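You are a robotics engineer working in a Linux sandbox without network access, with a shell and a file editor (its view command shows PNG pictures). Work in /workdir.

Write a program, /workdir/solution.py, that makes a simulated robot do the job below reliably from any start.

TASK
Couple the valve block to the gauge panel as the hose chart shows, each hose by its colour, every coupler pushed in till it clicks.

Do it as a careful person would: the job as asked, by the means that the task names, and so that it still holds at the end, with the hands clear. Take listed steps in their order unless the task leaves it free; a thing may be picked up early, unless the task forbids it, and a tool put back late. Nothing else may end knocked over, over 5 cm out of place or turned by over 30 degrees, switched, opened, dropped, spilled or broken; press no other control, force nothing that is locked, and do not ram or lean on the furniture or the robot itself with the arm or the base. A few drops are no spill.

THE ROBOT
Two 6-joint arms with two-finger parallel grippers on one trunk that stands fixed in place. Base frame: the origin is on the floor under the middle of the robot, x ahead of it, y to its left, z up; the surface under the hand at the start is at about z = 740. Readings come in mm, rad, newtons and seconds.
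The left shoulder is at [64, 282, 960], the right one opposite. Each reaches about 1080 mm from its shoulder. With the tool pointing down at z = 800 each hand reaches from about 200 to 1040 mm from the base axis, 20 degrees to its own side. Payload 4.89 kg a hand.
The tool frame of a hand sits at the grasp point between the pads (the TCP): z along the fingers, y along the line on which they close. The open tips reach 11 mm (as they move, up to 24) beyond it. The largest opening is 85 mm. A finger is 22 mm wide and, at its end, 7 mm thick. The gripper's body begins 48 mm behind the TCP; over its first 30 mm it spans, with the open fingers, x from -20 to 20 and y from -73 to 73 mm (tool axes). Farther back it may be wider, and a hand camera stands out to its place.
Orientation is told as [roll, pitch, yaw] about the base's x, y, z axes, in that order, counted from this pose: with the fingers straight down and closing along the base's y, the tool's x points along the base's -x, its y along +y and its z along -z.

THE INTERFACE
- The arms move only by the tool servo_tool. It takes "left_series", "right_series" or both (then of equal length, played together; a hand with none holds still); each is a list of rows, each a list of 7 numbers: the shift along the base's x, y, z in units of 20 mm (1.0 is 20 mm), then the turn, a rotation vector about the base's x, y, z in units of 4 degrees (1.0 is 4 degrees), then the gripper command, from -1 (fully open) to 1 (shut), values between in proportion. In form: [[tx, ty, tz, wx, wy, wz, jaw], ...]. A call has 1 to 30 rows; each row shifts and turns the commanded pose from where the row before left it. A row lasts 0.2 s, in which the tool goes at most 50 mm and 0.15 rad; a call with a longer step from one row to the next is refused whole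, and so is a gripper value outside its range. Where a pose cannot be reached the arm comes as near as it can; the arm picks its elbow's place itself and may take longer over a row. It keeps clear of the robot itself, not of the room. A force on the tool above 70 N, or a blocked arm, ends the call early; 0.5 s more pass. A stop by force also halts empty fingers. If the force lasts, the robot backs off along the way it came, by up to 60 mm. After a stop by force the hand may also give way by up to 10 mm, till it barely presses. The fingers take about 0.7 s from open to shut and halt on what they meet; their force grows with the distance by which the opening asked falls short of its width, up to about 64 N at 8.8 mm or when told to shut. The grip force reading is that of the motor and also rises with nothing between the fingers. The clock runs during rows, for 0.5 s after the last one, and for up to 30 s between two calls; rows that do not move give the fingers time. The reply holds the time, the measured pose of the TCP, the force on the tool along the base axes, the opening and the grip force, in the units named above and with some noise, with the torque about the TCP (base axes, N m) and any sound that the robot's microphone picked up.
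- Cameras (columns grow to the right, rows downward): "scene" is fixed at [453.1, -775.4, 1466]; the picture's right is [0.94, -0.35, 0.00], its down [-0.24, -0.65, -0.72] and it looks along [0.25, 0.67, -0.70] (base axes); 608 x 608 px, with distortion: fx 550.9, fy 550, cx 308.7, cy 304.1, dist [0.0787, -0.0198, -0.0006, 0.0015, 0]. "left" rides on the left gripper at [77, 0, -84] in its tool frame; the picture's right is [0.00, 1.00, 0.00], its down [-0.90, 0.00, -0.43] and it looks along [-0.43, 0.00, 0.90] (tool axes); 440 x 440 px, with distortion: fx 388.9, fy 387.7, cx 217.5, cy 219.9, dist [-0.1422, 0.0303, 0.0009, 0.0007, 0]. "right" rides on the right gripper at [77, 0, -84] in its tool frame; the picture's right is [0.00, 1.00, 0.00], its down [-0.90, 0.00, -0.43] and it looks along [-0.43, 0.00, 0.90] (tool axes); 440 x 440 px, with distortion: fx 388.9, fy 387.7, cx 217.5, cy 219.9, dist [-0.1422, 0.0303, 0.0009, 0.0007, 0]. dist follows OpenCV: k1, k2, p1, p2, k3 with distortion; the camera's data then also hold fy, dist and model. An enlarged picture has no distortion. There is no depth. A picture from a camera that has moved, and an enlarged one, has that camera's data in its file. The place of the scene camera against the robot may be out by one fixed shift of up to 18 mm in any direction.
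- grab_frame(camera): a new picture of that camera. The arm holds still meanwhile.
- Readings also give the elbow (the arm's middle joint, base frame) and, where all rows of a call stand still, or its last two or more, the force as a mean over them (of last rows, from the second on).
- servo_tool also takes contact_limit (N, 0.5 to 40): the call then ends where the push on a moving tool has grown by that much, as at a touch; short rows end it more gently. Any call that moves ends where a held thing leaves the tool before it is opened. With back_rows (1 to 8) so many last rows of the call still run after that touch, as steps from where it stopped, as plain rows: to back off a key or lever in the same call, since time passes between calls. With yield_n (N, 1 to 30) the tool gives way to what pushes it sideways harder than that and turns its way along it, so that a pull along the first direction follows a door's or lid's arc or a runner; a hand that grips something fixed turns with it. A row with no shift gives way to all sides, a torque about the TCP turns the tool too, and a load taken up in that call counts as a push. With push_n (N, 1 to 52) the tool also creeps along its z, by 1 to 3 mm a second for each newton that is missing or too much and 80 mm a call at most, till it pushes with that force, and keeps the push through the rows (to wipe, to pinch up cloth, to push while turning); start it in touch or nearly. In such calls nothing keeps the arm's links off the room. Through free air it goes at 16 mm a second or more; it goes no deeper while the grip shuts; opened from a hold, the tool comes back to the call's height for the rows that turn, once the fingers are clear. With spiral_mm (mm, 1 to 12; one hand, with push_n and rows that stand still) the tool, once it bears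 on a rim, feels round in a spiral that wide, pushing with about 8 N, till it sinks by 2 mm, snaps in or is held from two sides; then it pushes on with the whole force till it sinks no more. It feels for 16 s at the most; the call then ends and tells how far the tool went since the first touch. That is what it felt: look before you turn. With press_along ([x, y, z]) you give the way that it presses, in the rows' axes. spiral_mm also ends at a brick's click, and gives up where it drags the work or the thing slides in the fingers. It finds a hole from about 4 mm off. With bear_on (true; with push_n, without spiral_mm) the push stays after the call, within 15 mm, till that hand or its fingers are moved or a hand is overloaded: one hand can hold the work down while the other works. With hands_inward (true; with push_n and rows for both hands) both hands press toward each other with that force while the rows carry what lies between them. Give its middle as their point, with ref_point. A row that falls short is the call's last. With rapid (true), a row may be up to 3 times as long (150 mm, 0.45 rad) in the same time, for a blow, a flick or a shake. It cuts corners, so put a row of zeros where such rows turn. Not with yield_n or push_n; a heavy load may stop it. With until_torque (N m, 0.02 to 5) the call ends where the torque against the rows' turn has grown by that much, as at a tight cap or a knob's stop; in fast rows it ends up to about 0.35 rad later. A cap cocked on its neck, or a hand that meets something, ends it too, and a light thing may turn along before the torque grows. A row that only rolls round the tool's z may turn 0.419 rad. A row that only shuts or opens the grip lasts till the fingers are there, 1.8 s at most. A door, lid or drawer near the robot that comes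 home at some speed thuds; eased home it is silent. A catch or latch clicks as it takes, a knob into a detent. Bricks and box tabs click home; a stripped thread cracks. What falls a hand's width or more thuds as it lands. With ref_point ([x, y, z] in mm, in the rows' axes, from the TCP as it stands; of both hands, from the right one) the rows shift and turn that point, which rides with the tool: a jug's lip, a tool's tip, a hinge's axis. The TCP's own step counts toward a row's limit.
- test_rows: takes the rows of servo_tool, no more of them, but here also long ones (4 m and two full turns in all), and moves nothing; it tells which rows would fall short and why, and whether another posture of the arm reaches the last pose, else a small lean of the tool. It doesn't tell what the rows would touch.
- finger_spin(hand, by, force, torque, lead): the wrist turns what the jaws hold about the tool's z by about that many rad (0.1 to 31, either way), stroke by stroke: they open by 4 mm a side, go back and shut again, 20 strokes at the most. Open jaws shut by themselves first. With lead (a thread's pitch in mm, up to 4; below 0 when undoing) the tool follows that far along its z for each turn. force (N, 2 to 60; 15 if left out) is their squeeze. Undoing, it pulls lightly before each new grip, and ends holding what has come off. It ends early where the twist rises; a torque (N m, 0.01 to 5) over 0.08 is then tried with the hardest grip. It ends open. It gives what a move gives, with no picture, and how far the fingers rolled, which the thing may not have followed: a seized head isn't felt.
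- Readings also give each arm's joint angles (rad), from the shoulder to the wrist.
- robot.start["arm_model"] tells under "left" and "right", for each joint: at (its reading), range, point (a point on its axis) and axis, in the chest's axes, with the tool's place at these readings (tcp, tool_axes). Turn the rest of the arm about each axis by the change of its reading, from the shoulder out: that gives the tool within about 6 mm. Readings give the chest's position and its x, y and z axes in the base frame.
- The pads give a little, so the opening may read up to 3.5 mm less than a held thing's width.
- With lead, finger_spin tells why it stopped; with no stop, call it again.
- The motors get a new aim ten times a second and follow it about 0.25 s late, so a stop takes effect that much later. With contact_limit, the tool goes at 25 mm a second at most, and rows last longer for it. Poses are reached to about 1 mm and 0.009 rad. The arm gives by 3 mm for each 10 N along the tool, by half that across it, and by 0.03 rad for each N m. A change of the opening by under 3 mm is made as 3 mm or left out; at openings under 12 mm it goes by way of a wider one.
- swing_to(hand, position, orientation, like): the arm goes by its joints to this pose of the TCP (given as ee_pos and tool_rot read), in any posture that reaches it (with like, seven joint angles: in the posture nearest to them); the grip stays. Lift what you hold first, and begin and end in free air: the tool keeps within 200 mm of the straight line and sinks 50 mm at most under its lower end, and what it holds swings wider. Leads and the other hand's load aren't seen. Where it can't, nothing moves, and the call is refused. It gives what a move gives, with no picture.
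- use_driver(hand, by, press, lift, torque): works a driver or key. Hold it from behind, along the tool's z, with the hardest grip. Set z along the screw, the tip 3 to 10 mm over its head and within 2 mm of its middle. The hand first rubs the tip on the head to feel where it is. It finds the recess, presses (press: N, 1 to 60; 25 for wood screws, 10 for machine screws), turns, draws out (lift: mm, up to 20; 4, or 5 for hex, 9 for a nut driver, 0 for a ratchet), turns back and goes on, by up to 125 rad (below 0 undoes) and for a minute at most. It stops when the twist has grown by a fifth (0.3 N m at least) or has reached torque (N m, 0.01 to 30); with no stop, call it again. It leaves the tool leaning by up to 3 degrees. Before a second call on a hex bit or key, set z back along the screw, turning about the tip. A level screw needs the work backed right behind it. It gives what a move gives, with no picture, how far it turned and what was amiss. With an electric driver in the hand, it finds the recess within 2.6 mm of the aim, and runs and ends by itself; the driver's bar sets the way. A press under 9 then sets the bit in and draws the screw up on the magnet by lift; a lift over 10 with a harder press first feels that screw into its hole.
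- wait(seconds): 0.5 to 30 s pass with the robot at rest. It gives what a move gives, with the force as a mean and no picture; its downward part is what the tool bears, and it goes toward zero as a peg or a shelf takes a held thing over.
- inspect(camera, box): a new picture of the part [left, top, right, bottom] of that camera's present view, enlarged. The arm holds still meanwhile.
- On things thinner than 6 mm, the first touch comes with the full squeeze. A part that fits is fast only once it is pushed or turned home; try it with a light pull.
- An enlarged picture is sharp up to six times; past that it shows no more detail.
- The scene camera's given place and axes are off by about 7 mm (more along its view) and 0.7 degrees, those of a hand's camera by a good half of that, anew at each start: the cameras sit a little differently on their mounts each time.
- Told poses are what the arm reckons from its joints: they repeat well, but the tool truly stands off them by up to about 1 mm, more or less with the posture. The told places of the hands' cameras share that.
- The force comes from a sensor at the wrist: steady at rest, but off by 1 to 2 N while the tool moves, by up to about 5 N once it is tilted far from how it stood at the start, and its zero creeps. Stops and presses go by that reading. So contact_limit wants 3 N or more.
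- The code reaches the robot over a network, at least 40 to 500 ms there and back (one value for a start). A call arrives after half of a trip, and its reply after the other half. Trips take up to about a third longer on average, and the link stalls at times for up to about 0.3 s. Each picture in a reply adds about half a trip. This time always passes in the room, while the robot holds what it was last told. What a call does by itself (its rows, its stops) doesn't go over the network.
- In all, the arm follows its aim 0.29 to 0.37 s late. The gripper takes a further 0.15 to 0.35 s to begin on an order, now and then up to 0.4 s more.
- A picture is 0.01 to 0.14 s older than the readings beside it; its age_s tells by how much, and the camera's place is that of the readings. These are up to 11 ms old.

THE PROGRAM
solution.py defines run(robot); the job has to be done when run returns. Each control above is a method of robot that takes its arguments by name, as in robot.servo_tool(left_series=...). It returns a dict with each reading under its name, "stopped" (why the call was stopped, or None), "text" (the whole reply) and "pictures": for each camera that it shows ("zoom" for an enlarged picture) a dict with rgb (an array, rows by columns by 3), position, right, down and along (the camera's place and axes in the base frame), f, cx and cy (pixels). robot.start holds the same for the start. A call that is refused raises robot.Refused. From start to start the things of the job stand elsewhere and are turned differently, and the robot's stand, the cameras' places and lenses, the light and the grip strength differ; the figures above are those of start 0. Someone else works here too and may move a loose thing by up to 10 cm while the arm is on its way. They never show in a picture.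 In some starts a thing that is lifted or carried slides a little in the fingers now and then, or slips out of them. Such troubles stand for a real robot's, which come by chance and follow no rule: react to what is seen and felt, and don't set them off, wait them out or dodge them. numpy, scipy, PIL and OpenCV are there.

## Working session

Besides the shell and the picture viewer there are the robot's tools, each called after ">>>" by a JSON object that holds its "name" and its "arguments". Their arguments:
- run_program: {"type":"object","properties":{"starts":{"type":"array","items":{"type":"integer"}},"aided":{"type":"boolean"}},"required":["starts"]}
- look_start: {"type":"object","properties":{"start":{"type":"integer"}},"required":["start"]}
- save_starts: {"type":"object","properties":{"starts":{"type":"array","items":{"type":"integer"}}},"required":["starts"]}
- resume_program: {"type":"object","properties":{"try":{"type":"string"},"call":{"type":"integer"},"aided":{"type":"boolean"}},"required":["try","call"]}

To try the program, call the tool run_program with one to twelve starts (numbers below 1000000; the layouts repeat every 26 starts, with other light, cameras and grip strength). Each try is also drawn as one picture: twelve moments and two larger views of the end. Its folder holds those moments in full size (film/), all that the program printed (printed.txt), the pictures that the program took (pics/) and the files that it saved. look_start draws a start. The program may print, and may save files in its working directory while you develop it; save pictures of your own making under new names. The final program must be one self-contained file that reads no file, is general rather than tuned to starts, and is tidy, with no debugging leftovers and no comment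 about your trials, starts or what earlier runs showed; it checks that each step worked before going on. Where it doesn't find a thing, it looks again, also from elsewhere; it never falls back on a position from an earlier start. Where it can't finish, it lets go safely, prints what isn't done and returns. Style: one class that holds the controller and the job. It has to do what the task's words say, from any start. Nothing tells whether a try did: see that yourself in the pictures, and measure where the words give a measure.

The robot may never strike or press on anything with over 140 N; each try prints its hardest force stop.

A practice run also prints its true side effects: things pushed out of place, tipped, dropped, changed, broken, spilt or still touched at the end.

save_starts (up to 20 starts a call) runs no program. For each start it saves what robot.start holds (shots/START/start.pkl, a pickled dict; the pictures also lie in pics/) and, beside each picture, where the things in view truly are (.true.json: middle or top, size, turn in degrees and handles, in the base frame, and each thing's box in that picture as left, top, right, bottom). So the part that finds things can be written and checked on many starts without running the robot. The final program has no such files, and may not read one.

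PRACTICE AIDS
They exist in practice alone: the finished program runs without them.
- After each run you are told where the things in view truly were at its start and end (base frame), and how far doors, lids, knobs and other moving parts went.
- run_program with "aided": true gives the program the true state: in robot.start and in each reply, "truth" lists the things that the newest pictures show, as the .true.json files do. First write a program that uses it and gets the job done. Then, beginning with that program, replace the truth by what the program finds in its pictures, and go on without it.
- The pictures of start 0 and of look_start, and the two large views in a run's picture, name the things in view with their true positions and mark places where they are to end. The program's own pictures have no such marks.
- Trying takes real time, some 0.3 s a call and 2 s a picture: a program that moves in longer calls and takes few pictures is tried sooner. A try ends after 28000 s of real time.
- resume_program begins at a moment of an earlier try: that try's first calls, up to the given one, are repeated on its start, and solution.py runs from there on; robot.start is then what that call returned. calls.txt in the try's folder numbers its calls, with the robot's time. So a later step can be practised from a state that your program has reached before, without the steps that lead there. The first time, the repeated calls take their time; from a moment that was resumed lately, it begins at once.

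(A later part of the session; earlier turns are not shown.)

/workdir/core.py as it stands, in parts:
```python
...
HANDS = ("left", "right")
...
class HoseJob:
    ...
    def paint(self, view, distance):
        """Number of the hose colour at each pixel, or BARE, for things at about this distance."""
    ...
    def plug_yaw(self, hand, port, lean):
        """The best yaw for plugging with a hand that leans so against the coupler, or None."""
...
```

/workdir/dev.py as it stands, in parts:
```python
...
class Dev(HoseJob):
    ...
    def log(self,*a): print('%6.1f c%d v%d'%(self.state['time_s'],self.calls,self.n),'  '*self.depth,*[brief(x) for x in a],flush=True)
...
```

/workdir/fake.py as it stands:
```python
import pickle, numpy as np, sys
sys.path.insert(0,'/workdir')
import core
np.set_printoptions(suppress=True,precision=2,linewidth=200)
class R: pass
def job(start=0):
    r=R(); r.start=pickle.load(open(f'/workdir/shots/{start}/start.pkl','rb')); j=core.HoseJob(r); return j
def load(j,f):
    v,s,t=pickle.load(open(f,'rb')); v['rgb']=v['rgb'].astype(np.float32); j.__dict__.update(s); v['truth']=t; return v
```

```bash
cd /workdir
for s in 0; do grep -vE '^ *[0-9.]+ c[0-9]+ v[0-9]+ +\. ' runs/016_start$s/printed.txt | grep -v ' err ' | cut -c1-200 | head -130; done
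```

```text
  25.5 c15 v7  right [698.8 -29.7 740.4   0.1] [-1.7  2.6  5.2  0.1 -0.5  0.1] [1. 1. 1.]
  52.5 c28 v13  left [697.9 -29.2 741.1   0.2] [-1.6 -3.3  2.2  0.3 -0.5  0.4] [1. 1. 1.]
  57.3 c30 v14  < chart_rows ((blue green red orange yellow black) (red blue yellow green black orange)) cpu 0.05
  73.1 c39 v18  < order_of_work (yellow orange red blue black green) cpu 0.88
  73.1 c39 v18  > work_on yellow (1 4)
  87.8 c50 v24    < examine {yellow [617.1 204.3 748.7] 0.00 -2.2 1.30 0.98 0.10 True} cpu 0.51
  87.8 c50 v24    > pick left {yellow [617.1 204.3 748.7] 0.00 -2.2 1.30 0.98 0.10 True} 60
 102.8 c57 v25      picked: bench 739.7 rig z 741.1 moved [ 0.   0.  -1.1] w 16.0
 102.8 c57 v25    < pick [ 9.9  0.  46.3] cpu 0.05
 102.8 c57 v25    > plug left [ 9.9  0.  46.3] 60 (1 4)
 119.2 c64 v25        < held_sideways True cpu 0.01
 119.2 c64 v25      < enter_bore True cpu 0.01
 119.2 c64 v25      > press_home left (1 4) [ 836.2 -110.3  821.4] 0 -30.0
 126.9 c69 v25        HEARD snap
 136.1 c74 v25  > work_on yellow (0 2)
 163.1 c84 v30    < examine None cpu 0.40
 169.1 c86 v31    < examine None cpu 0.18
 175.6 c88 v32    < examine None cpu 0.24
 205.2 c102 v39    < examine {yellow [655.6 137.2 748.7] 0.00 158.4 0.94 0.78 0.03 True} cpu 0.65
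 205.2 c102 v39    < staging_way None cpu 0.00
yellow hose, port A: the yellow coupler cannot be taken where it lies
 205.2 c103 v39  > let_go
 210.3 c105 v39  > work_on yellow (0 2)
 221.8 c111 v42    < examine None cpu 0.27
 221.8 c111 v42    > fetch yellow
 245.6 c127 v50      < choose_pinch ((left [741.5 104.6 781.3] -25.2 0.00) [-0.9  0.4 -0.3] 337.8 203.2) cpu 0.14
 289.8 c139 v50  > work_on yellow (0 2)
 303.7 c149 v56    < examine {yellow [762.7 217.1 751.5] -9.1 -50.0 1.30 0.98 0.14 False} cpu 0.69
 303.7 c149 v56    > pick left {yellow [762.7 217.1 751.5] -9.1 -50.0 1.30 0.98 0.14 False} 50
 316.2 c155 v57      picked: bench 743.5 rig z 741.1 moved [0. 0. 0.] w 16.0
 316.2 c155 v57    < pick [12.7  0.  42.2] cpu 0.06
 316.2 c155 v57    > plug left [12.7  0.  42.2] 50 (0 2)
 334.1 c160 v57        !! ['the left tool went since the first touch: [-2.3, -0.4, -5.7]', 'stopped in row 2 (left hand): it sank and bears again, or is held from two sides; the commanded pose is now 
 338.1 c163 v57        < held_sideways True cpu 0.01
 338.1 c163 v57      < enter_bore True cpu 0.02
 338.1 c163 v57      > press_home left (0 2) [697.9  -6.3 829.8] 0 -40.0
 352.6 c171 v57        HEARD snap
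 361.5 c176 v57  > work_on orange (1 3)
 380.1 c187 v63    < examine {orange [ 586.3 -256.7  748.7] 0.00 6.6 1.30 0.97 0.06 True} cpu 0.50
 380.1 c187 v63    > pick right {orange [ 586.3 -256.7  748.7] 0.00 6.6 1.30 0.97 0.06 True} 60
 393.7 c193 v64      picked: bench 739.9 rig z 740.4 moved [ 0.   0.  -0.9] w 16.0
 393.7 c193 v64    < pick [10.3 -0.  45.7] cpu 0.06
 393.7 c193 v64    > plug right [10.3 -0.  45.7] 60 (1 3)
 409.6 c200 v64        < held_sideways True cpu 0.01
 409.6 c200 v64      < enter_bore True cpu 0.01
 409.6 c200 v64      > press_home right (1 3) [836.9 -57.1 823.1] 10 -30.0
 426.4 c209 v64        HEARD snap
 436.0 c214 v64  > work_on orange (0 5)
 451.2 c224 v70    < examine {orange [ 646.7 -275.8  748.7] 0.00 24.1 1.30 0.98 0.07 True} cpu 0.58
 451.2 c224 v70    > pick right {orange [ 646.7 -275.8  748.7] 0.00 24.1 1.30 0.98 0.07 True} 50
 465.7 c231 v71      picked: bench 739.6 rig z 740.4 moved [ 0.   0.  -1.1] w 16.0
 465.7 c231 v71    < pick [13.4  0.  42. ] cpu 0.06
 465.7 c231 v71    > plug right [13.4  0.  42. ] 50 (0 5)
 481.7 c238 v71        < held_sideways True cpu 0.01
 481.7 c238 v71      < enter_bore True cpu 0.01
 481.7 c238 v71      > press_home right (0 5) [ 698.9 -145.   830. ] 0 -40.0
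 487.6 c242 v71        HEARD snap
 496.6 c247 v71  > work_on red (1 2)
 512.0 c257 v77    < examine {red [ 709.8 -309.6  748.7] 0.00 -1.86 1.30 0.97 -0.10 True} cpu 0.62
 512.0 c257 v77    > pick right {red [ 709.8 -309.6  748.7] 0.00 -1.86 1.30 0.97 -0.10 True} 50
 526.5 c264 v78      picked: bench 739.7 rig z 740.4 moved [ 0.  0. -1.] w 16.0
 526.5 c264 v78    < pick [12.6 -0.  41.7] cpu 0.05
 526.5 c264 v78    > plug right [12.6 -0.  41.7] 50 (1 2)
 542.6 c271 v78        < held_sideways True cpu 0.01
 542.6 c271 v78      < enter_bore True cpu 0.02
 542.6 c271 v78      > press_home right (1 2) [836.4  -3.1 821.9] -30 -40.0
 550.7 c276 v78        HEARD snap
 560.0 c281 v78  > work_on red (0 0)
 577.7 c291 v84    < examine {red [ 714.  -313.1  748.7] 0.00 50.0 1.30 0.97 -0.05 True} cpu 0.47
 577.7 c291 v84    > pick right {red [ 714.  -313.1  748.7] 0.00 50.0 1.30 0.97 -0.05 True} 50
 592.3 c298 v85      picked: bench 739.5 rig z 740.4 moved [ 0.   0.  -1.2] w 16.0
 592.3 c298 v85    < pick [12.6  0.  41.8] cpu 0.06
 592.3 c298 v85    > plug right [12.6  0.  41.8] 50 (0 0)
 608.5 c305 v85        < held_sideways True cpu 0.01
 608.5 c305 v85      < enter_bore True cpu 0.01
 608.5 c305 v85      > press_home right (0 0) [698.6  85.1 829.6] 0 -40.0
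 616.2 c310 v85        HEARD snap
 625.2 c315 v85  > work_on blue (1 0)
 644.1 c326 v91    < examine {blue [728.1 410.7 748.7] 0.00 -35.9 1.30 0.97 -0.15 True} cpu 0.60
 644.1 c326 v91    > pick left {blue [728.1 410.7 748.7] 0.00 -35.9 1.30 0.97 -0.15 True} 60
 659.1 c333 v92      picked: bench 740.0 rig z 741.1 moved [ 0.   0.  -0.8] w 16.0
 659.1 c333 v92    < pick [ 9.8  0.  46.1] cpu 0.06
 659.1 c333 v92    > plug left [ 9.8  0.  46.1] 60 (1 0)
 675.6 c340 v92        < held_sideways True cpu 0.01
 675.6 c340 v92      < enter_bore True cpu 0.01
 675.6 c340 v92      > press_home left (1 0) [835.5 106.  819.7] -30 -30.0
 681.1 c344 v92        HEARD snap
 690.3 c349 v92  > work_on blue (0 1)
 704.4 c359 v98    < examine {blue [702.4 358.1 748.7] 0.00 -62.0 1.30 0.97 -0.11 True} cpu 0.43
 704.4 c359 v98    > pick left {blue [702.4 358.1 748.7] 0.00 -62.0 1.30 0.97 -0.11 True} 50
 718.7 c366 v99      picked: bench 740.0 rig z 741.1 moved [ 0.   0.  -0.7] w 16.0
 718.7 c366 v99    < pick [13.5  0.  42.2] cpu 0.06
 718.7 c366 v99    > plug left [13.5  0.  42.2] 50 (0 1)
 735.5 c373 v99        < held_sideways True cpu 0.01
 735.5 c373 v99      < enter_bore True cpu 0.01
 735.5 c373 v99      > press_home left (0 1) [697.8  39.8 828.1] 0 -40.0
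 741.0 c377 v99        HEARD snap
 750.0 c382 v99  > work_on black (1 5)
 767.7 c392 v105    < examine None cpu 0.75
 775.5 c398 v109    < examine None cpu 0.78
 787.1 c404 v113    < examine None cpu 0.88
 815.7 c418 v120    < examine None cpu 0.71
 827.3 c424 v124    < examine None cpu 0.77
 827.3 c424 v124    > fetch black
 849.0 c440 v132      < choose_pinch ((left [667.6 276.7 767.2] -40.0 0.00) [-0.8  0.6 -0.2] 674.3 26.0) cpu 0.02
black hose, port 6: the fingers missed the black hose
 863.2 c445 v132  > let_go
 867.2 c447 v132  > work_on black (1 5)
 884.0 c457 v138    < examine None cpu 0.67
 895.8 c463 v142    < examine None cpu 0.79
 912.0 c469 v146    < examine None cpu 0.75
 941.4 c483 v153    < examine None cpu 0.82
 953.9 c489 v157    < examine None cpu 0.74
 953.9 c489 v157    > fetch black
 976.6 c505 v165      < choose_pinch ((left [687.2 285.2 766.8] -42.9 0.00) [-0.7  0.7  0.2] 719.5 26.4) cpu 0.02
 990.4 c509 v165      !! ['stops so far: 1, the hardest at 70 N', 'stopped in row 1 (left hand): the force on the tool passed its limit at 70 N (the readings are from after the stop); the commanded po
black hose, port 6: the fingers missed the black hose
 990.4 c510 v165  > let_go
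 994.5 c512 v165  > work_on black (1 5)
1007.4 c522 v171    < examine None cpu 0.65
1018.9 c528 v175    < examine None cpu 0.63
1026.7 c534 v179    < examine None cpu 0.65
1055.6 c548 v186    < examine {black [763.6 199.5 748.7] 10.4 131.7 0.95 0.60 -0.28 False} cpu 0.68
1055.6 c548 v186    > pick left {black [763.6 199.5 748.7] 10.4 131.7 0.95 0.60 -0.28 False} 50
black hose, port 6: the grip on the black coupler was 6.4 mm wide
1067.3 c554 v187  > let_go
1071.5 c556 v187  > work_on black (1 5)
1087.2 c566 v193    < examine None cpu 0.65
1098.8 c572 v197    < examine None cpu 0.78
1110.6 c578 v201    < examine None cpu 0.80
```

```bash
cd /workdir && cat > sm.py <<'E'
import sys,re,os
def summary(d,lim):
    f=d+'/log.txt' if os.path.exists(d+'/log.txt') else d+'/printed.txt'
    out=[];cur=None
    for l in open(f):
        m=re.match(r' *([\d.]+) c(\d+) v(\d+) +(.*)',l)
        if not m:
            if cur is not None: cur.append('['+l.strip().split(': ',1)[-1][:46]+']')
            else: out.append([l.strip()])
            continue
        t,c,v,b=m.groups(); w=b.split()
        if b.startswith('> work_on'): cur=['%4d c%s v%s %s %s'%(float(t),c,v,w[2],('PTABRL','123456')[int(w[3][1])][int(w[4][0])])]; out.append(cur)
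        elif b.startswith('< order'): out.append([b])
        elif cur is None: continue
        elif b.startswith('< examine None'): cur.append('x')
        elif b.startswith('< examine'):
            n=re.findall(r'-?[\d.]+',b); cur.append('E(%d,%d,%d y%d t%d)'%tuple(float(n[i]) for i in (0,1,2,4,3)))
        elif b.startswith('> pick'): cur.append('pick'+w[2][0]+w[-1])
        elif b.startswith('> lay'): cur.append('lay')
        elif b.startswith('> fetch'): cur.append('fetch')
        elif b.startswith('> press_again'): cur.append('again')
        elif b.startswith('> sweep'): cur.append('sweep')
        elif b.startswith('> '): cur.append(w[1]) if w[1] not in ('plug','press_home','let_go') else None
        elif b.startswith('HEARD'): cur.append(w[1].upper())
        elif b.startswith('< enter_bore False'): cur.append('nobore')
        elif b.startswith('!!'): cur.append('spiral' if 'first touch' in b else '!!'+''.join(re.findall(r'limit at (\d+)',b))+('reach' if 'reach' in b else ''))
        elif b.startswith('doubtful'): out.append([b])
        elif b.startswith('END'): out.append([t,b])
    print('==',d)
    for o in out[:lim]: print(' '.join(o)[:220])
for d in sys.argv[2:]: summary(d,int(sys.argv[1]))
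E
python sm.py 26 runs/016_start3 runs/016_start5 runs/016_start9 runs/016_start12
```

```text
== runs/016_start3
< order_of_work (black orange yellow red green blue) cpu 0.84
  63 c39 v18 black 6 E(605,353,745 y8 t7) pickl50 SNAP
 124 c77 v25 black R x fetch
 201 c121 v42 black R x fetch
 280 c166 v59 black R x fetch
 363 c211 v76 black R x fetch
 443 c256 v93 black R x fetch [the fingers missed the black hose]
 502 c297 v110 black R x fetch
 587 c342 v127 black R x fetch
 669 c387 v144 orange 4 E(651,-224,748 y-5 t0) pickr60 SNAP
 733 c425 v151 orange L E(653,-163,748 y8 t0) [the orange coupler cannot be taken where it li]
 746 c438 v157 orange L fetch
 810 c470 v167 orange L E(790,-228,748 y38 t0) pickr35 SNAP
 861 c503 v174 yellow 5 E(649,237,748 y24 t0) pickl60 spiral SNAP
 926 c541 v181 yellow A x fetch
1005 c583 v195 yellow A E(717,220,752 y-36 t-9) pickl45 spiral SNAP
1067 c617 v202 red 3 E(720,-292,748 y-21 t0) pickr55 SNAP
1124 c652 v209 red P E(735,-231,748 y46 t0) pickr45 SNAP
1176 c684 v216 green 2 E(652,-405,748 y-17 t0) pickr60 SNAP
1227 c717 v223 green B E(774,-211,751 y51 t-10) pickr40 spiral SNAP
1290 c754 v230 blue 1 E(732,441,748 y33 t0) pickl55 SNAP
1349 c790 v237 blue T E(774,391,748 y-48 t0) pickl55 SNAP
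doubtful set()
1411 c831 v247 black R x fetch
1494 c877 v264 black R x fetch
1580 c923 v281 black R fetch
== runs/016_start5
< order_of_work (orange blue red black yellow green) cpu 0.74
  71 c39 v18 orange 4 E(765,-237,749 y-15 t0) pickr20 lay
 105 c62 v25 orange 4 x E(678,-269,749 y-19 t0) pickr60 [the fingers met something beside the orange co]
 147 c85 v36 orange 4 x E(709,-262,749 y-44 t0) pickr60 [the fingers met something beside the orange co]
 187 c108 v47 orange 4 x x fetch [the fingers missed the orange hose]
 256 c143 v62 orange 4 x fetch [the fingers missed the orange hose]
 317 c177 v76 orange 4 x x fetch
 394 c215 v91 orange 4 E(712,-291,749 y-16 t0) pickr55 [the fingers met something beside the orange co]
 418 c232 v98 orange 4 E(705,-326,749 y22 t0) pickr55 [the fingers met something beside the orange co]
 443 c249 v105 blue 1 E(745,415,749 y-42 t0) pickl60 SNAP
 507 c284 v112 blue T E(709,371,749 y-55 t0) pickl55 SNAP
 566 c318 v119 red 3 E(741,-350,749 y-40 t0) pickr60 SNAP
 633 c354 v126 red P x fetch
 723 c398 v142 red P E(796,-326,749 y29 t0) pickr35 spiral SNAP
 791 c433 v149 black 6 E(673,290,749 y17 t0) pickl60 SNAP
 862 c471 v156 black R x fetch [the fingers missed the black hose]
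 929 c508 v170 black R x fetch
1020 c551 v184 black R x fetch [the fingers missed the black hose]
1087 c590 v200 black R x fetch [the black hose cannot be pinched anywhere]
1141 c626 v216 black R x fetch [the black hose cannot be pinched anywhere]
1194 c662 v232 black R x fetch [the black hose cannot be pinched anywhere]
1246 c695 v246 black R x fetch [the fingers missed the black hose]
1316 c732 v260 yellow 5 E(612,119,749 y5 t0) pickl20 lay
1355 c756 v267 yellow 5 E(618,207,749 y-17 t0) pickl50 SNAP
1422 c793 v274 yellow A x x fetch
1525 c841 v291 yellow A E(772,150,752 y-130 t-13) [the yellow coupler cannot be taken where it li]
== runs/016_start9
< order_of_work (black yellow orange red blue green) cpu 0.87
  70 c39 v18 black 6 E(754,145,748 y8 t0) pickl20 lay
 111 c63 v25 black 6 x x x fetch
 207 c119 v50 black 6 x x x x fetch
 347 c185 v79 black 6 x x x fetch [the fingers missed the black hose]
 447 c242 v104 black 6 x x x fetch [the fingers missed the black hose]
 547 c297 v129 black 6 x x x fetch [the fingers missed the black hose]
 640 c348 v151 black 6 x x x fetch [the fingers missed the black hose]
 739 c402 v176 black 6 x x x x fetch
 864 c456 v196 yellow 5 x x x fetch
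 960 c505 v214 yellow 5 x x E(803,107,748 y-12 t0) pickl20 [the fingers met something beside the yellow co]
 995 c530 v226 yellow 5 x x E(796,85,748 y11 t0) pickl20 [the fingers met something beside the yellow co]
1030 c555 v238 yellow 5 x x x fetch [the fingers missed the yellow hose]
1083 c592 v254 yellow 5 x fetch [the fingers missed the yellow hose]
1128 c624 v268 yellow 5 x x fetch
1201 c664 v283 yellow 5 E(791,27,747 y36 t-8) pickl20 lay
1233 c686 v290 yellow 5 E(696,117,748 y54 t0) pickl55 SNAP
1295 c722 v297 orange 4 E(693,-350,748 y0 t0) pickr50 spiral SNAP
1356 c757 v304 orange L E(693,-397,748 y-1 t0) pickr60 SNAP
1412 c790 v311 red 3 E(768,-468,748 y-17 t0) pickr20 lay
1447 c813 v318 red 3 E(667,-489,748 y-20 t0) pickr60 SNAP
1504 c848 v325 red P E(814,-394,751 y41 t-8) pickr50 SNAP
1561 c883 v332 blue 1 E(792,298,748 y5 t0) pickl35 SNAP
1618 c917 v339 blue T E(822,182,748 y-45 t0) pickl20 lay
1655 c940 v346 blue T E(836,152,748 y-40 t0) pickl20 lay
1689 c962 v353 blue T E(785,128,748 y-23 t0) pickl20 lay
== runs/016_start12
< order_of_work (yellow green black orange red blue) cpu 0.83
  74 c42 v19 yellow 5 E(768,140,749 y8 t0) pickl20 lay
 107 c65 v26 yellow 5 E(721,159,749 y-1 t0) pickl20 lay
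 140 c87 v33 yellow 5 E(701,156,749 y-6 t0) pickl45 SNAP
 197 c121 v40 yellow A E(744,198,749 y-37 t0) pickl40 [the grip on the yellow coupler was 3.2 mm wide]
 228 c140 v47 yellow A fetch
 298 c172 v57 yellow A E(832,185,750 y-46 t-8) pickl20 lay
 335 c194 v64 yellow A x x E(638,76,752 y-65 t-8) pickl50 spiral SNAP
 410 c236 v76 green 2 E(768,-486,749 y-27 t0) pickr20 lay
 450 c260 v83 green 2 E(698,-519,749 y-21 t0) pickr55 SNAP
 519 c298 v90 green B E(771,-366,749 y55 t0) pickr50 [the grip on the green coupler was 17.3 mm wide]
 547 c317 v97 green B fetch
 608 c348 v107 green B E(831,-371,749 y22 t0) pickr20 [the fingers met something beside the green cou]
 631 c365 v114 green B fetch
 689 c395 v124 green B E(797,-444,749 y48 t0) pickr50 [the grip on the green coupler was 17.3 mm wide]
 717 c414 v131 green B fetch
 772 c444 v141 black 6 x E(758,140,749 y-3 t0) pickl20 lay
 816 c469 v149 black 6 x E(672,197,749 y-24 t0) pickl55 SNAP
 891 c509 v157 black R x x x x x x fetch [the fingers missed the black hose]
 996 c561 v179 black R x x x x x fetch [the fingers missed the black hose]
1083 c610 v200 black R x x x x x x fetch [the fingers missed the black hose]
1191 c664 v222 black R x x x x x fetch [the fingers missed the black hose]
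1288 c714 v243 black R x x x x x fetch [the fingers missed the black hose]
1387 c766 v264 black R x x x x x fetch [the fingers missed the black hose]
1492 c819 v287 orange 4 E(743,-286,749 y0 t0) pickr45 SNAP
1551 c853 v294 orange L E(680,-350,749 y35 t0) pickr50 SNAP
```

```bash
cd /workdir && cat > vw.py <<'E'
# usage: vw.py rundir cols size n n n...  (v/a.png: pictures, with paint if P in env)
import sys,os,cv2
from fake import *
d=sys.argv[1]; cols,size=int(sys.argv[2]),int(sys.argv[3]); j=job(int(d.split('start')[1].strip('/'))%26)
pal=np.array([[255,0,0],[255,128,0],[255,255,0],[0,200,0],[0,0,255],[0,0,0],[90,90,90],[200,200,200]],np.uint8)
ims=[]
for n in sys.argv[4:]:
    v=load(j,f'{d}/v{int(n):03d}.pkl'); l=[v['rgb'].astype(np.uint8)]
    if os.environ.get('P'): l.append(pal[j.paint(v,v['origin'][2]-740)])
    for im in l:
        im=cv2.resize(im,(size,size),interpolation=cv2.INTER_AREA if size<len(im) else cv2.INTER_CUBIC)[...,::-1].copy(); cv2.putText(im,n,(4,14),0,0.5,(0,255,255),1); ims.append(im)
while len(ims)%cols: ims.append(np.zeros_like(ims[0]))
cv2.imwrite('v/a.png',np.vstack([np.hstack(ims[i:i+cols]) for i in range(0,len(ims),cols)]))
E
P=1 python vw.py runs/016_start0 4 380 99 100 101 102 103 104
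```

```text
(no output)
```

View /workdir/v/a.png

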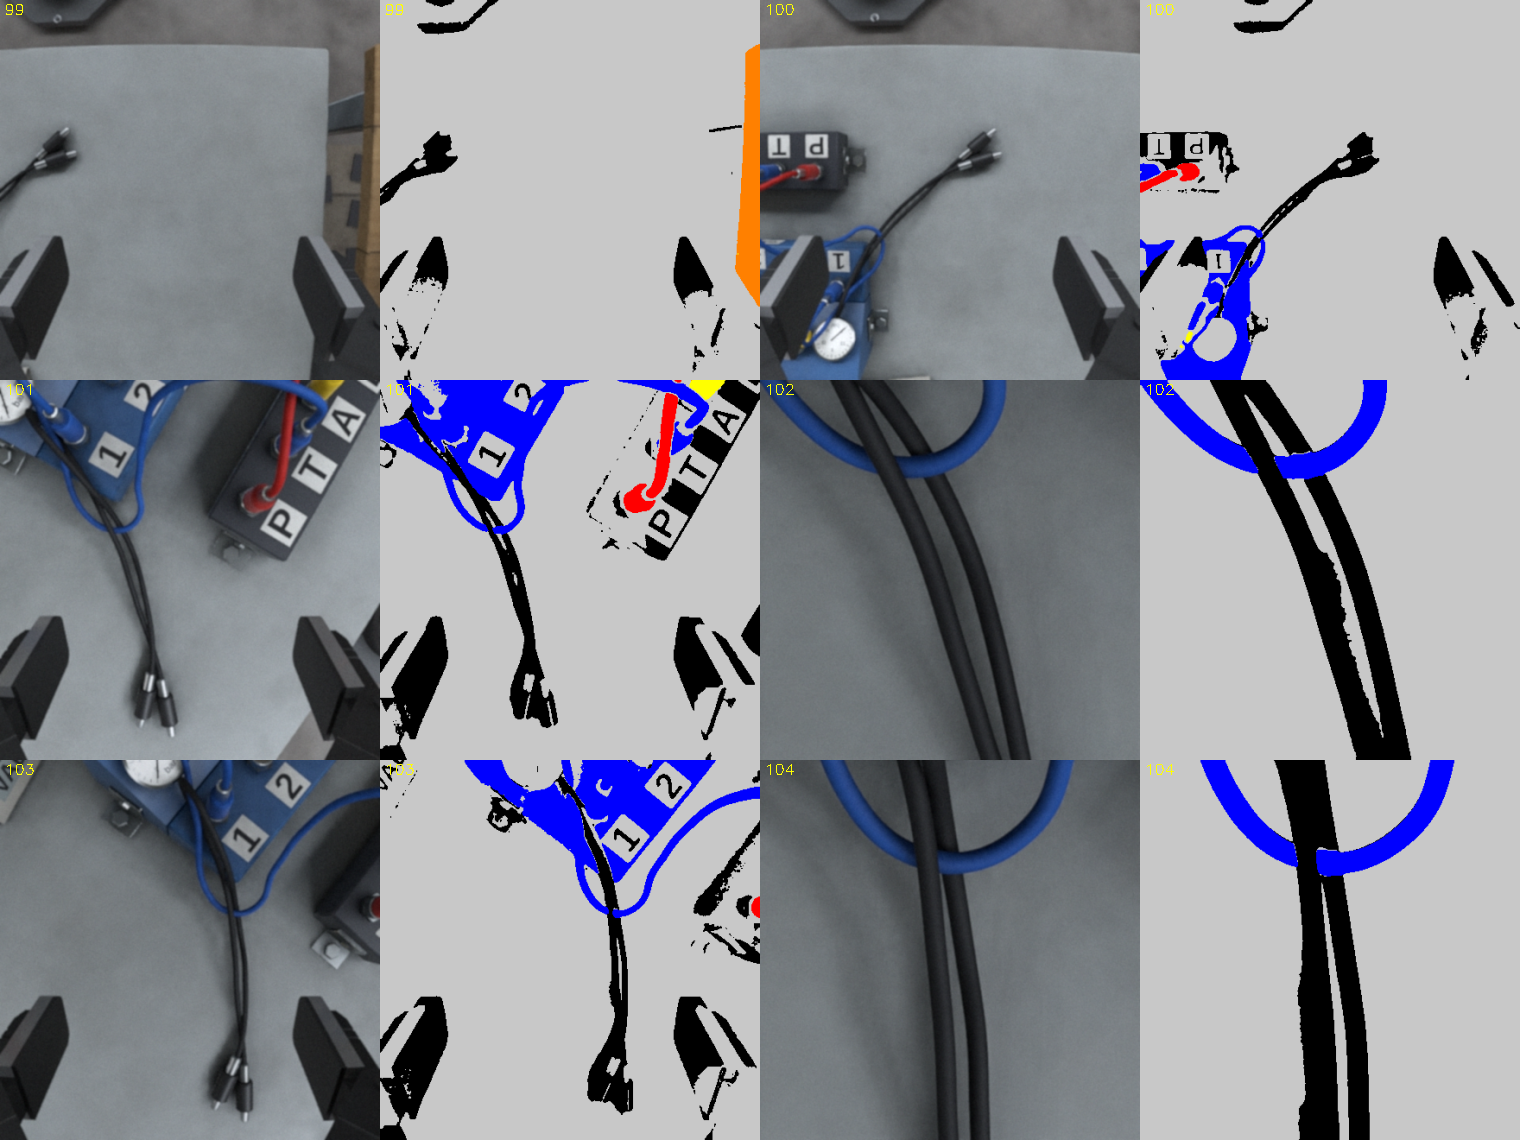

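```bash
cd /workdir && python sm.py 60 runs/016_start9 | sed -n 27,60p; python vw.py runs/016_start9 4 380 14 15 19 26 333 340 347 354 361 368 375 382
```

```text
1689 c962 v353 blue T E(785,128,748 y-23 t0) pickl20 lay
1722 c984 v360 blue T E(775,133,748 y-25 t0) pickl20 lay
1754 c1006 v367 blue T E(775,134,748 y-25 t0) pickl20 lay
1787 c1028 v374 blue T E(775,132,748 y-24 t0) pickl20 lay THUD !! [the left arm was held up on its way]
1815 c1048 v381 blue T E(779,123,748 y-31 t0) pickl20 lay
1847 c1070 v388 green 2 E(657,-554,748 y-8 t0) pickr60 spiral SNAP
1918 c1110 v395 green B E(810,-404,754 y60 t-9) pickr60 spiral SNAP
doubtful set()
1987 c1151 v403 black 6 E(728,-458,748 y37 t0) pickr60 SNAP
2065 c1196 v413 black R x fetch [the black hose cannot be pinched anywhere]
2122 c1229 v427 black R fetch
2199 c1269 v440 black R fetch
2275 c1309 v453 black R x fetch [the black hose cannot be pinched anywhere]
2328 c1346 v470 black R x fetch [the black hose cannot be pinched anywhere]
2384 c1383 v487 black R E(889,-350,743 y23 t-9) [the black coupler cannot be taken where it lie]
2400 c1396 v493 black R fetch [the black hose cannot be pinched anywhere]
2431 c1419 v503 yellow A E(761,37,748 y-13 t0) [the yellow coupler cannot be taken where it li]
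2452 c1433 v509 yellow A fetch THUD
2495 c1460 v519 yellow A !!102 [the left arm was held up on its way] !!reach
2503 c1464 v519 yellow A !!99 [the left arm was held up on its way]
2508 c1468 v519 yellow A !!95 [the left arm was held up on its way]
2513 c1472 v519 yellow A !!90 [the left arm was held up on its way] !!reach
2517 c1476 v519 yellow A E(790,-13,783 y2 t16) [the yellow coupler cannot be taken where it li]
2532 c1489 v525 yellow A E(790,-13,782 y2 t16) [the yellow coupler cannot be taken where it li]
2547 c1502 v531 blue T E(772,128,748 y-23 t0) pickl20 lay
2581 c1524 v538 blue T E(772,136,748 y-26 t0) pickl20 lay
2618 c1547 v545 blue T E(769,137,748 y-26 t0) pickl20 lay
2650 c1569 v552 blue T E(766,140,748 y-27 t0) pickl20 lay
2682 c1591 v559 blue T E(769,138,748 y-27 t0) pickl20 lay
2717 c1614 v566 blue T E(770,136,748 y-26 t0) pickl20 lay
2751 c1637 v573 blue T E(770,136,748 y-26 t0) pickl20 lay
2786 c1660 v580 blue T E(769,137,748 y-27 t0) pickl20 lay
doubtful set()
2823 c1685 v588 black R E(886,-350,752 y24 t-13) pickr20 lay
```

View /workdir/v/a.png

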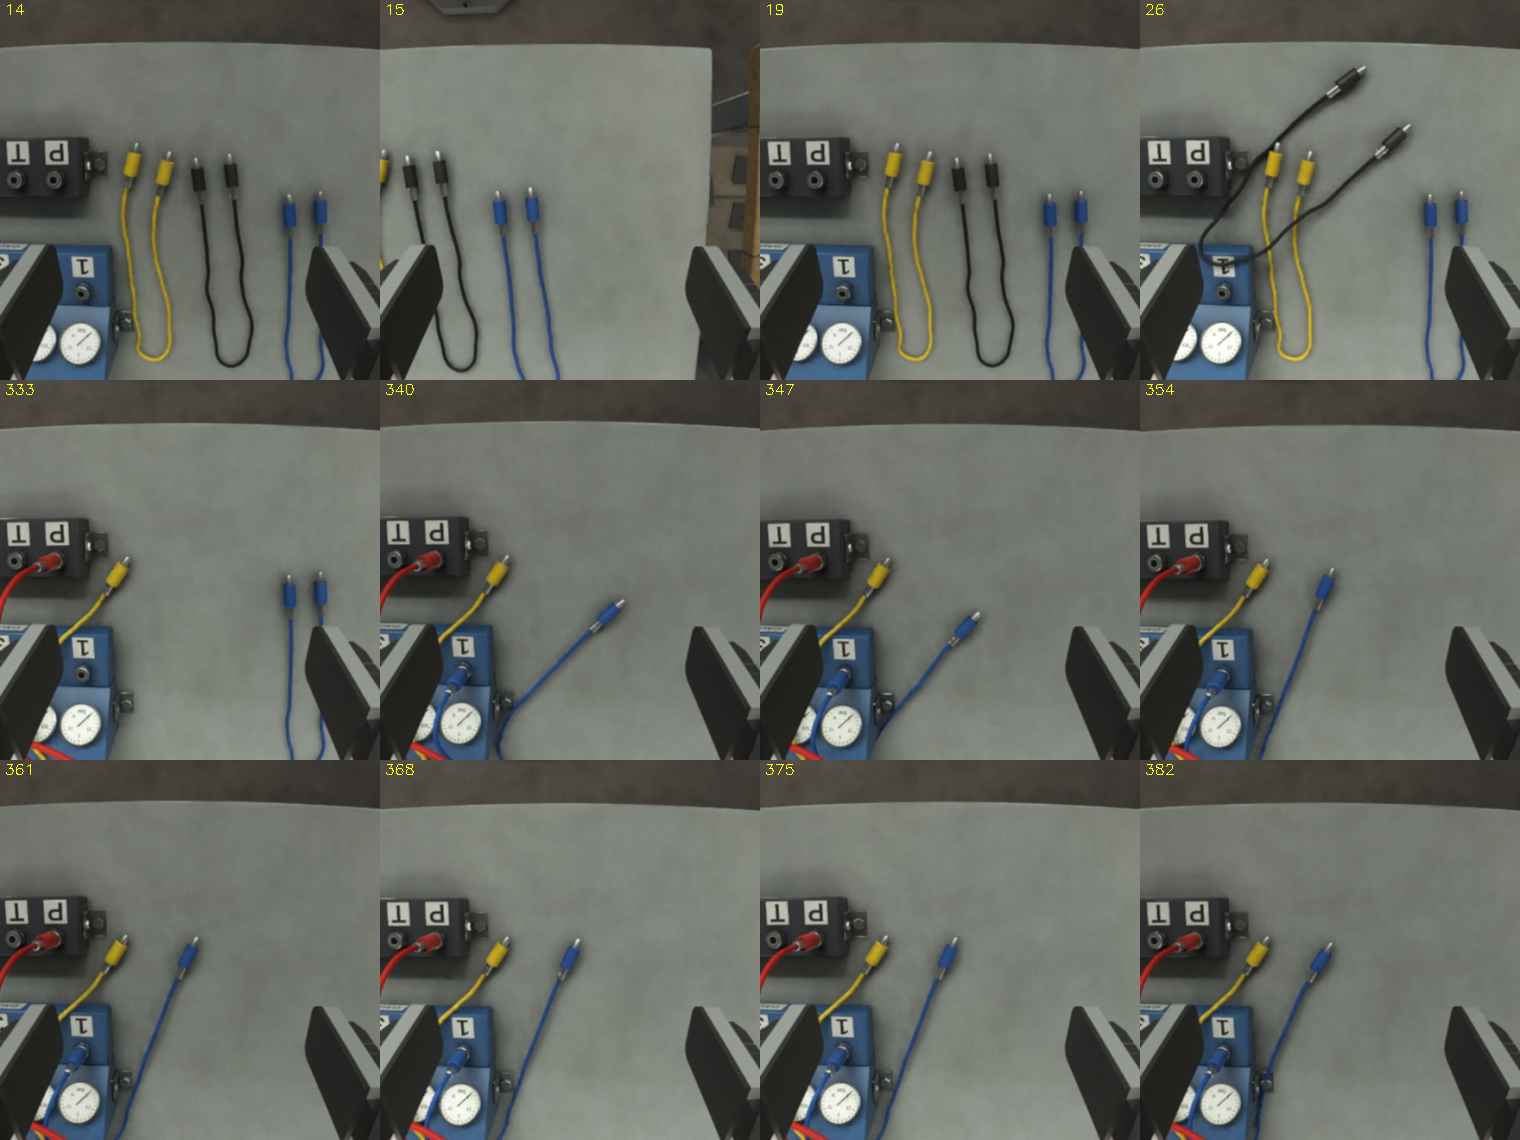

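```bash
cd /workdir && for s in 0 3 5 9 12; do echo "start $s: picks $(grep -c '< pick' runs/016_start$s/printed.txt) left: $(grep -c 'left the tool' runs/016_start$s/printed.txt) slipped: $(grep -c 'slipped' runs/016_start$s/printed.txt) snaps $(grep -c 'HEARD snap' runs/016_start$s/printed.txt)"; grep -E 'left the tool|slipped|thud|pop' runs/016_start$s/printed.txt | cut -c1-260 | head -8; done; python sm.py 90 runs/016_start5 | sed -n 27,52p; python sm.py 90 runs/016_start12 | sed -n 28,48p
```

```text
start 0: picks 13 left: 0 slipped: 0 snaps 12
2700.3 c1394 v449    HEARD pop
2707.9 c1398 v451    HEARD thud
start 3: picks 12 left: 0 slipped: 0 snaps 11
start 5: picks 15 left: 1 slipped: 0 snaps 10
1827.8 c1001 v341      HEARD thud
2545.8 c1420 v489      !! ['stopped in row 1 (left hand): the held thing left the tool; the commanded pose is now the measured one']
start 9: picks 45 left: 1 slipped: 0 snaps 10
1810.7 c1045 v381      HEARD thud
1812.5 c1045 v381      !! ['heard: thud', 'stopped in row 5 (left hand): the held thing left the tool; the commanded pose is now the measured one']
2491.8 c1458 v519      HEARD thud
start 12: picks 15 left: 0 slipped: 0 snaps 10
2429.6 c1361 v446    HEARD thud
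2430.8 c1361 v446    !! ['heard: thud', 'stops so far: 8, the hardest at 131 N', 'stopped in row 3 (right hand): the force on the tool passed its limit at 131 N (the readings are from after the stop); the commanded pose is now the measured one']
2535.1 c1419 v469  HEARD pop
2537.4 c1419 v469  !! ['heard: pop', 'stops so far: 9, the hardest at 131 N', 'stopped in row 7 (left hand): the force on the tool passed its limit at 75 N (the readings are from after the stop); the commanded pose is now the measured one']
2540.8 c1422 v469  HEARD thud
1525 c841 v291 yellow A E(772,150,752 y-130 t-13) [the yellow coupler cannot be taken where it li]
1548 c854 v297 yellow A x x x fetch
1634 c892 v310 yellow A E(787,206,753 y-156 t-15) pickl60 spiral SNAP
1718 c935 v317 green 2 E(644,-442,749 y28 t0) pickr60 [the fingers met something beside the green cou]
1746 c954 v324 green 2 E(654,-457,749 y26 t0) pickr60 [the fingers met something beside the green cou]
1769 c971 v331 green 2 fetch THUD
1831 c1003 v341 green 2 fetch [the green hose was not found]
1878 c1034 v354 green 2 fetch [the green hose was not found]
1928 c1065 v367 green 2 fetch [the green hose was not found]
1980 c1096 v380 green 2 fetch [the green hose was not found]
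2031 c1127 v393 green 2 fetch [the green hose was not found]
doubtful {(1, 5)}
2098 c1170 v412 black 6 again
2132 c1188 v412 orange 4 E(710,-294,749 y-8 t0) pickr55 [the fingers met something beside the orange co]
2156 c1205 v419 orange 4 E(709,-329,749 y29 t0) pickr50 SNAP
2218 c1240 v426 orange L E(665,-308,749 y34 t0) pickr50 SNAP
2278 c1273 v433 black R x fetch
2371 c1320 v450 black R fetch [the fingers missed the black hose]
2430 c1354 v463 black R fetch [the fingers missed the black hose]
2491 c1388 v476 black R fetch !! [the fingers missed the black hose]
2549 c1423 v489 black R E(842,196,748 y-35 t-11) pickl20 lay
2586 c1446 v496 black R x x fetch [the fingers missed the black hose]
2667 c1493 v517 black R x x fetch [the fingers missed the black hose]
2750 c1541 v538 black R x x fetch [the fingers missed the black hose]
2827 c1588 v559 green 2 fetch [the green hose was not found]
2878 c1620 v572 green 2 fetch [the green hose was not found]
1610 c887 v301 red 3 E(673,-381,749 y-1 t0) pickr60 SNAP
1676 c924 v308 red P E(717,-392,749 y47 t0) pickr50 SNAP
1738 c959 v315 blue 1 E(736,340,749 y-6 t0) pickl45 SNAP
1799 c994 v322 blue T E(809,313,749 y-50 t0) pickl40 SNAP
doubtful set()
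1865 c1035 v332 green B x fetch [the fingers missed the green hose]
1930 c1072 v346 green B x fetch
1992 c1109 v360 green B x x fetch
2086 c1160 v381 green B fetch [the fingers missed the green hose]
2142 c1194 v394 green B fetch
2205 c1229 v407 green B fetch [the fingers missed the green hose]
2258 c1263 v420 green B fetch [the fingers missed the green hose]
2313 c1297 v433 green B fetch
2396 c1336 v446 black R !!102 [the right arm was held up on its way]
2403 c1340 v446 black R !!120 [the right arm was held up on its way]
2409 c1344 v446 black R !!114 [the right arm was held up on its way]
2414 c1348 v446 black R !!107 [the right arm was held up on its way]
2419 c1352 v446 black R !!105 [the right arm was held up on its way]
2424 c1356 v446 black R !!103 [the right arm was held up on its way] !!71
2429 c1360 v446 black R THUD !!131 [the right arm was held up on its way]
2434 c1364 v446 black R x x x x x fetch POP !!75 [the left arm was held up on its way] THUD [green hose to port B, black hose to port R]
```

```bash
cd /workdir && cat > t3.py <<'E'
from fake import *
from core import *
j=job(0); print(j.arms)
for ox,oy in ((660,75),(780,75),(720,-30),(660,-145),(750,-130),(780,-145)):
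    j.origin=np.array([ox,oy,740.]); j.standing={}
    for full in (0,1):
      out=[]
      for hand in HANDS:
        for row in (0,1):
            s=''
            for c in range(6):
                j.standing={(r,k):'x' for r in (0,1) for k in range(6) if (r,k)!=(row,c)} if full else {}
                ok=[l for l in range(15,65,5) if j.plug_yaw(hand,(row,c),l) is not None]
                s+=' %5s'%(('%d-%d'%(ok[0],ok[-1])) if ok else '-')
            out.append(hand[0]+'VG'[row]+s)
      print(ox,oy,full,' | '.join(out))
E
python t3.py
```

```text
{'left': {'base': array([ 60. , 420.2, 960.2]), 'offset': np.float64(-134.02176000000003), 'link': np.float64(99.97835815821486), 'tool': np.float64(242.0707842124919), 'span': np.float64(817.0640065065539)}, 'right': {'base': array([  60. , -419.8,  960.2]), 'offset': np.float64(134.02143999999998), 'link': np.float64(99.94527504158127), 'tool': np.float64(242.1400167038706), 'span': np.float64(816.9123505551674)}}
660 75 0 lV 20-60 40-60 40-60 40-60 40-60 20-60 | lG 20-60 45-60 45-60 45-60 45-60 20-60 | rV 20-60 40-60 40-60 40-60 40-60 20-60 | rG 35-60 45-60 45-60 45-60 45-60 20-60
660 75 1 lV 20-60 40-60 40-60 40-60 40-60 20-60 | lG 20-60 60-60 60-60 60-60 60-60 20-60 | rV 20-60 40-60 40-60 40-60 40-60 20-60 | rG 35-60 60-60 60-60 60-60 60-60 20-60
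780 75 0 lV 20-60 40-60 40-60 40-60 40-60 20-60 | lG 20-60 45-60 45-60 45-60 45-60 30-60 | rV 25-60 40-60 40-60 40-60 40-60 20-60 | rG 50-50 45-60 45-60 45-60 45-60 20-60
780 75 1 lV 20-60 40-60 40-60 40-60 40-60 20-60 | lG 20-60 60-60 60-60 60-60 60-60 30-60 | rV 25-60 40-60 40-60 40-60 40-60 20-60 | rG     - 60-60 60-60 60-60 60-60 20-60
720 -30 0 lV 20-60 40-60 40-60 40-60 40-60 20-60 | lG 20-60 45-60 45-60 45-60 45-60 35-60 | rV 20-60 40-60 40-60 40-60 40-60 20-60 | rG 25-60 45-60 45-60 45-60 45-60 20-60
720 -30 1 lV 20-60 40-60 40-60 40-60 40-60 20-60 | lG 20-60 60-60 60-60 60-60 60-60 35-60 | rV 20-60 40-60 40-60 40-60 40-60 20-60 | rG 25-60 60-60 60-60 60-60 60-60 20-60
660 -145 0 lV 20-60 40-60 40-60 40-60 40-60 25-60 | lG 20-60 45-60 45-60 45-60 45-60 45-60 | rV 20-60 40-60 40-60 40-60 40-60 20-60 | rG 20-60 45-60 45-60 45-60 45-60 20-60
660 -145 1 lV 20-60 40-60 40-60 40-60 40-60 25-60 | lG 20-60 60-60 60-60 60-60 60-60 60-60 | rV 20-60 40-60 40-60 40-60 40-60 20-60 | rG 20-60 60-60 60-60 60-60 60-60 20-60
750 -130 0 lV 20-60 40-60 40-60 40-60 40-60 30-60 | lG 20-60 45-60 45-60 45-60 50-55     - | rV 20-60 40-60 40-60 40-60 40-60 20-60 | rG 20-60 45-60 45-60 45-60 45-60 20-60
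750 -130 1 lV 20-60 40-60 40-60 40-60 40-60 30-60 | lG 20-60 60-60 60-60 60-60     -     - | rV 20-60 40-60 40-60 40-60 40-60 20-60 | rG 20-60 60-60 60-60 60-60 60-60 20-60
780 -145 0 lV 20-60 40-60 40-60 40-60 40-60 35-60 | lG 20-60 45-60 45-60 50-55     -     - | rV 20-60 40-60 40-60 40-60 40-60 20-60 | rG 20-60 45-60 45-60 45-60 45-60 20-60
780 -145 1 lV 20-60 40-60 40-60 40-60 40-60 35-60 | lG 20-60 60-60 60-60     -     -     - | rV 20-60 40-60 40-60 40-60 40-60 20-60 | rG 20-60 60-60 60-60 60-60 60-60 20-60
```

```bash
cd /workdir && grep -E '^ *2(3[5-9]|40)[0-9]\.' runs/016_start12/printed.txt | cut -c1-220 | head; sed -n '1325,1342p' runs/016_start12/calls.txt | cut -c1-250; grep -E '^ *2(4[5-9]|50)[0-9]\.' runs/016_start9/printed.txt | cut -c1-220 | head; sed -n '1450,1464p' runs/016_start9/calls.txt | cut -c1-250; ls runs/016_start12/pics | grep scene | tail -12; ls runs/016_start9/pics | grep scene | sed -n 36,48p
```

```text
2357.4 c1325 v446      < choose_pinch ((right [ 871.9 -181.1  890.4] 1.59 0.00) [0.9 0.  0.5] 337.2 203.8) cpu 0.00
2396.4 c1336 v446  > work_on black (0 4)
2400.3 c1337 v446    !! ['stops so far: 1, the hardest at 102 N', 'stopped in row 10 (right hand): the force on the tool passed its limit at 102 N (the readings are from after the stop); the commanded pose is now the mea
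2400.3 c1338 v446  > let_go
2403.7 c1340 v446  > work_on black (0 4)
2404.9 c1341 v446    !! ['stops so far: 2, the hardest at 120 N', 'stopped in row 3 (right hand): the force on the tool passed its limit at 120 N (the readings are from after the stop); the commanded pose is now the meas
2404.9 c1342 v446  > let_go
2409.1 c1344 v446  > work_on black (0 4)
1325 2357.7 s grab_frame
1326 2363.0 s servo_tool
1327 2366.1 s servo_tool
1328 2367.9 s servo_tool
1329 2374.2 s servo_tool
1330 2379.9 s servo_tool
1331 2382.7 s servo_tool
1332 2389.5 s servo_tool
1333 2392.5 s servo_tool
1334 2394.7 s servo_tool
1335 2396.4 s servo_tool
1336 2396.6 s grab_frame
1337 2400.3 s servo_tool
1338 2400.6 s grab_frame
1339 2402.0 s servo_tool
1340 2403.7 s servo_tool
1341 2404.9 s servo_tool
1342 2405.2 s grab_frame
2452.5 c1433 v509  > work_on yellow (0 2)
2457.7 c1437 v511    > fetch yellow
2473.5 c1453 v519      < choose_pinch ((left [795.   28.5 773.9] -12.9 0.00) [-1.   0.2 -0.2] 333.6 207.4) cpu 0.01
2491.8 c1458 v519      HEARD thud
2495.1 c1460 v519  > work_on yellow (0 2)
2498.2 c1461 v519    !! ['stops so far: 1, the hardest at 102 N', 'stopped in row 6 (left hand): the force on the tool passed its limit at 102 N (the readings are from after the stop); the commanded pose is now the measu
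2498.2 c1462 v519  > let_go
2501.8 c1463 v519    !! ["left hand out of reach, approached as far as the arm can: row 1 (row 1: the arm can't take that pose from this posture; short by 0.0 mm and 0.052 rad)", 'stops so far: 1, the hardest at 102 N']
2503.5 c1464 v519  > work_on yellow (0 2)
2504.7 c1465 v519    !! ['stops so far: 2, the hardest at 102 N', 'stopped in row 3 (left hand): the force on the tool passed its limit at 99 N (the readings are from after the stop); the commanded pose is now the measur
1450 2471.9 s servo_tool
1451 2472.2 s grab_frame
1452 2473.5 s servo_tool
1453 2473.8 s grab_frame
1454 2480.1 s servo_tool
1455 2483.1 s servo_tool
1456 2484.7 s servo_tool
1457 2491.8 s servo_tool
1458 2493.5 s servo_tool
1459 2495.1 s servo_tool
1460 2495.3 s grab_frame
1461 2498.2 s servo_tool
1462 2498.5 s grab_frame
1463 2501.8 s servo_tool
1464 2503.5 s servo_tool
763_scene.json
763_scene.png
816_scene.json
816_scene.png
870_scene.json
870_scene.png
906_scene.json
906_scene.png
940_scene.json
940_scene.png
977_scene.json
977_scene.png
145_scene.png
1467_scene.json
1467_scene.png
1481_scene.json
1481_scene.png
1510_scene.json
1510_scene.png
1512_scene.json
1512_scene.png
1516_scene.json
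1516_scene.png
1520_scene.json
1520_scene.png
```

```bash
cd /workdir && grep -E 'err|examine \{(green|orange)' runs/016_start5/printed.txt | head -8 | cut -c1-150;  python vw.py runs/016_start5 4 380 16 17 34 35 45 46 319 320 321 322 323 330
```

```text
  82.3 c49 v24    < examine {orange [ 765.6 -237.4  749.3] 0.00 -15.9 1.30 0.98 0.06 True} cpu 0.50
 135.4 c78 v35    < examine {orange [ 678.5 -269.8  749.3] 0.00 -19.2 1.30 0.98 0.13 True} cpu 0.61
 175.8 c101 v46    < examine {orange [ 709.1 -262.1  749.3] 0.00 -44.2 1.26 0.98 0.17 True} cpu 0.59
 406.2 c225 v97    < examine {orange [ 712.  -291.8  749.3] 0.00 -16.0 1.30 0.98 0.09 True} cpu 0.45
 431.7 c242 v104    < examine {orange [ 705.4 -326.9  749.3] 0.00 22.6 1.30 0.99 0.10 True} cpu 0.51
 460.1 c260 v111      err [-1.   3.2  1.3] 0.29 89
 520.7 c294 v118      err [-0.5  3.4  0.3] -90.0 86
 584.5 c329 v125      err [-0.   0.7  1.3] 0.10 89
```

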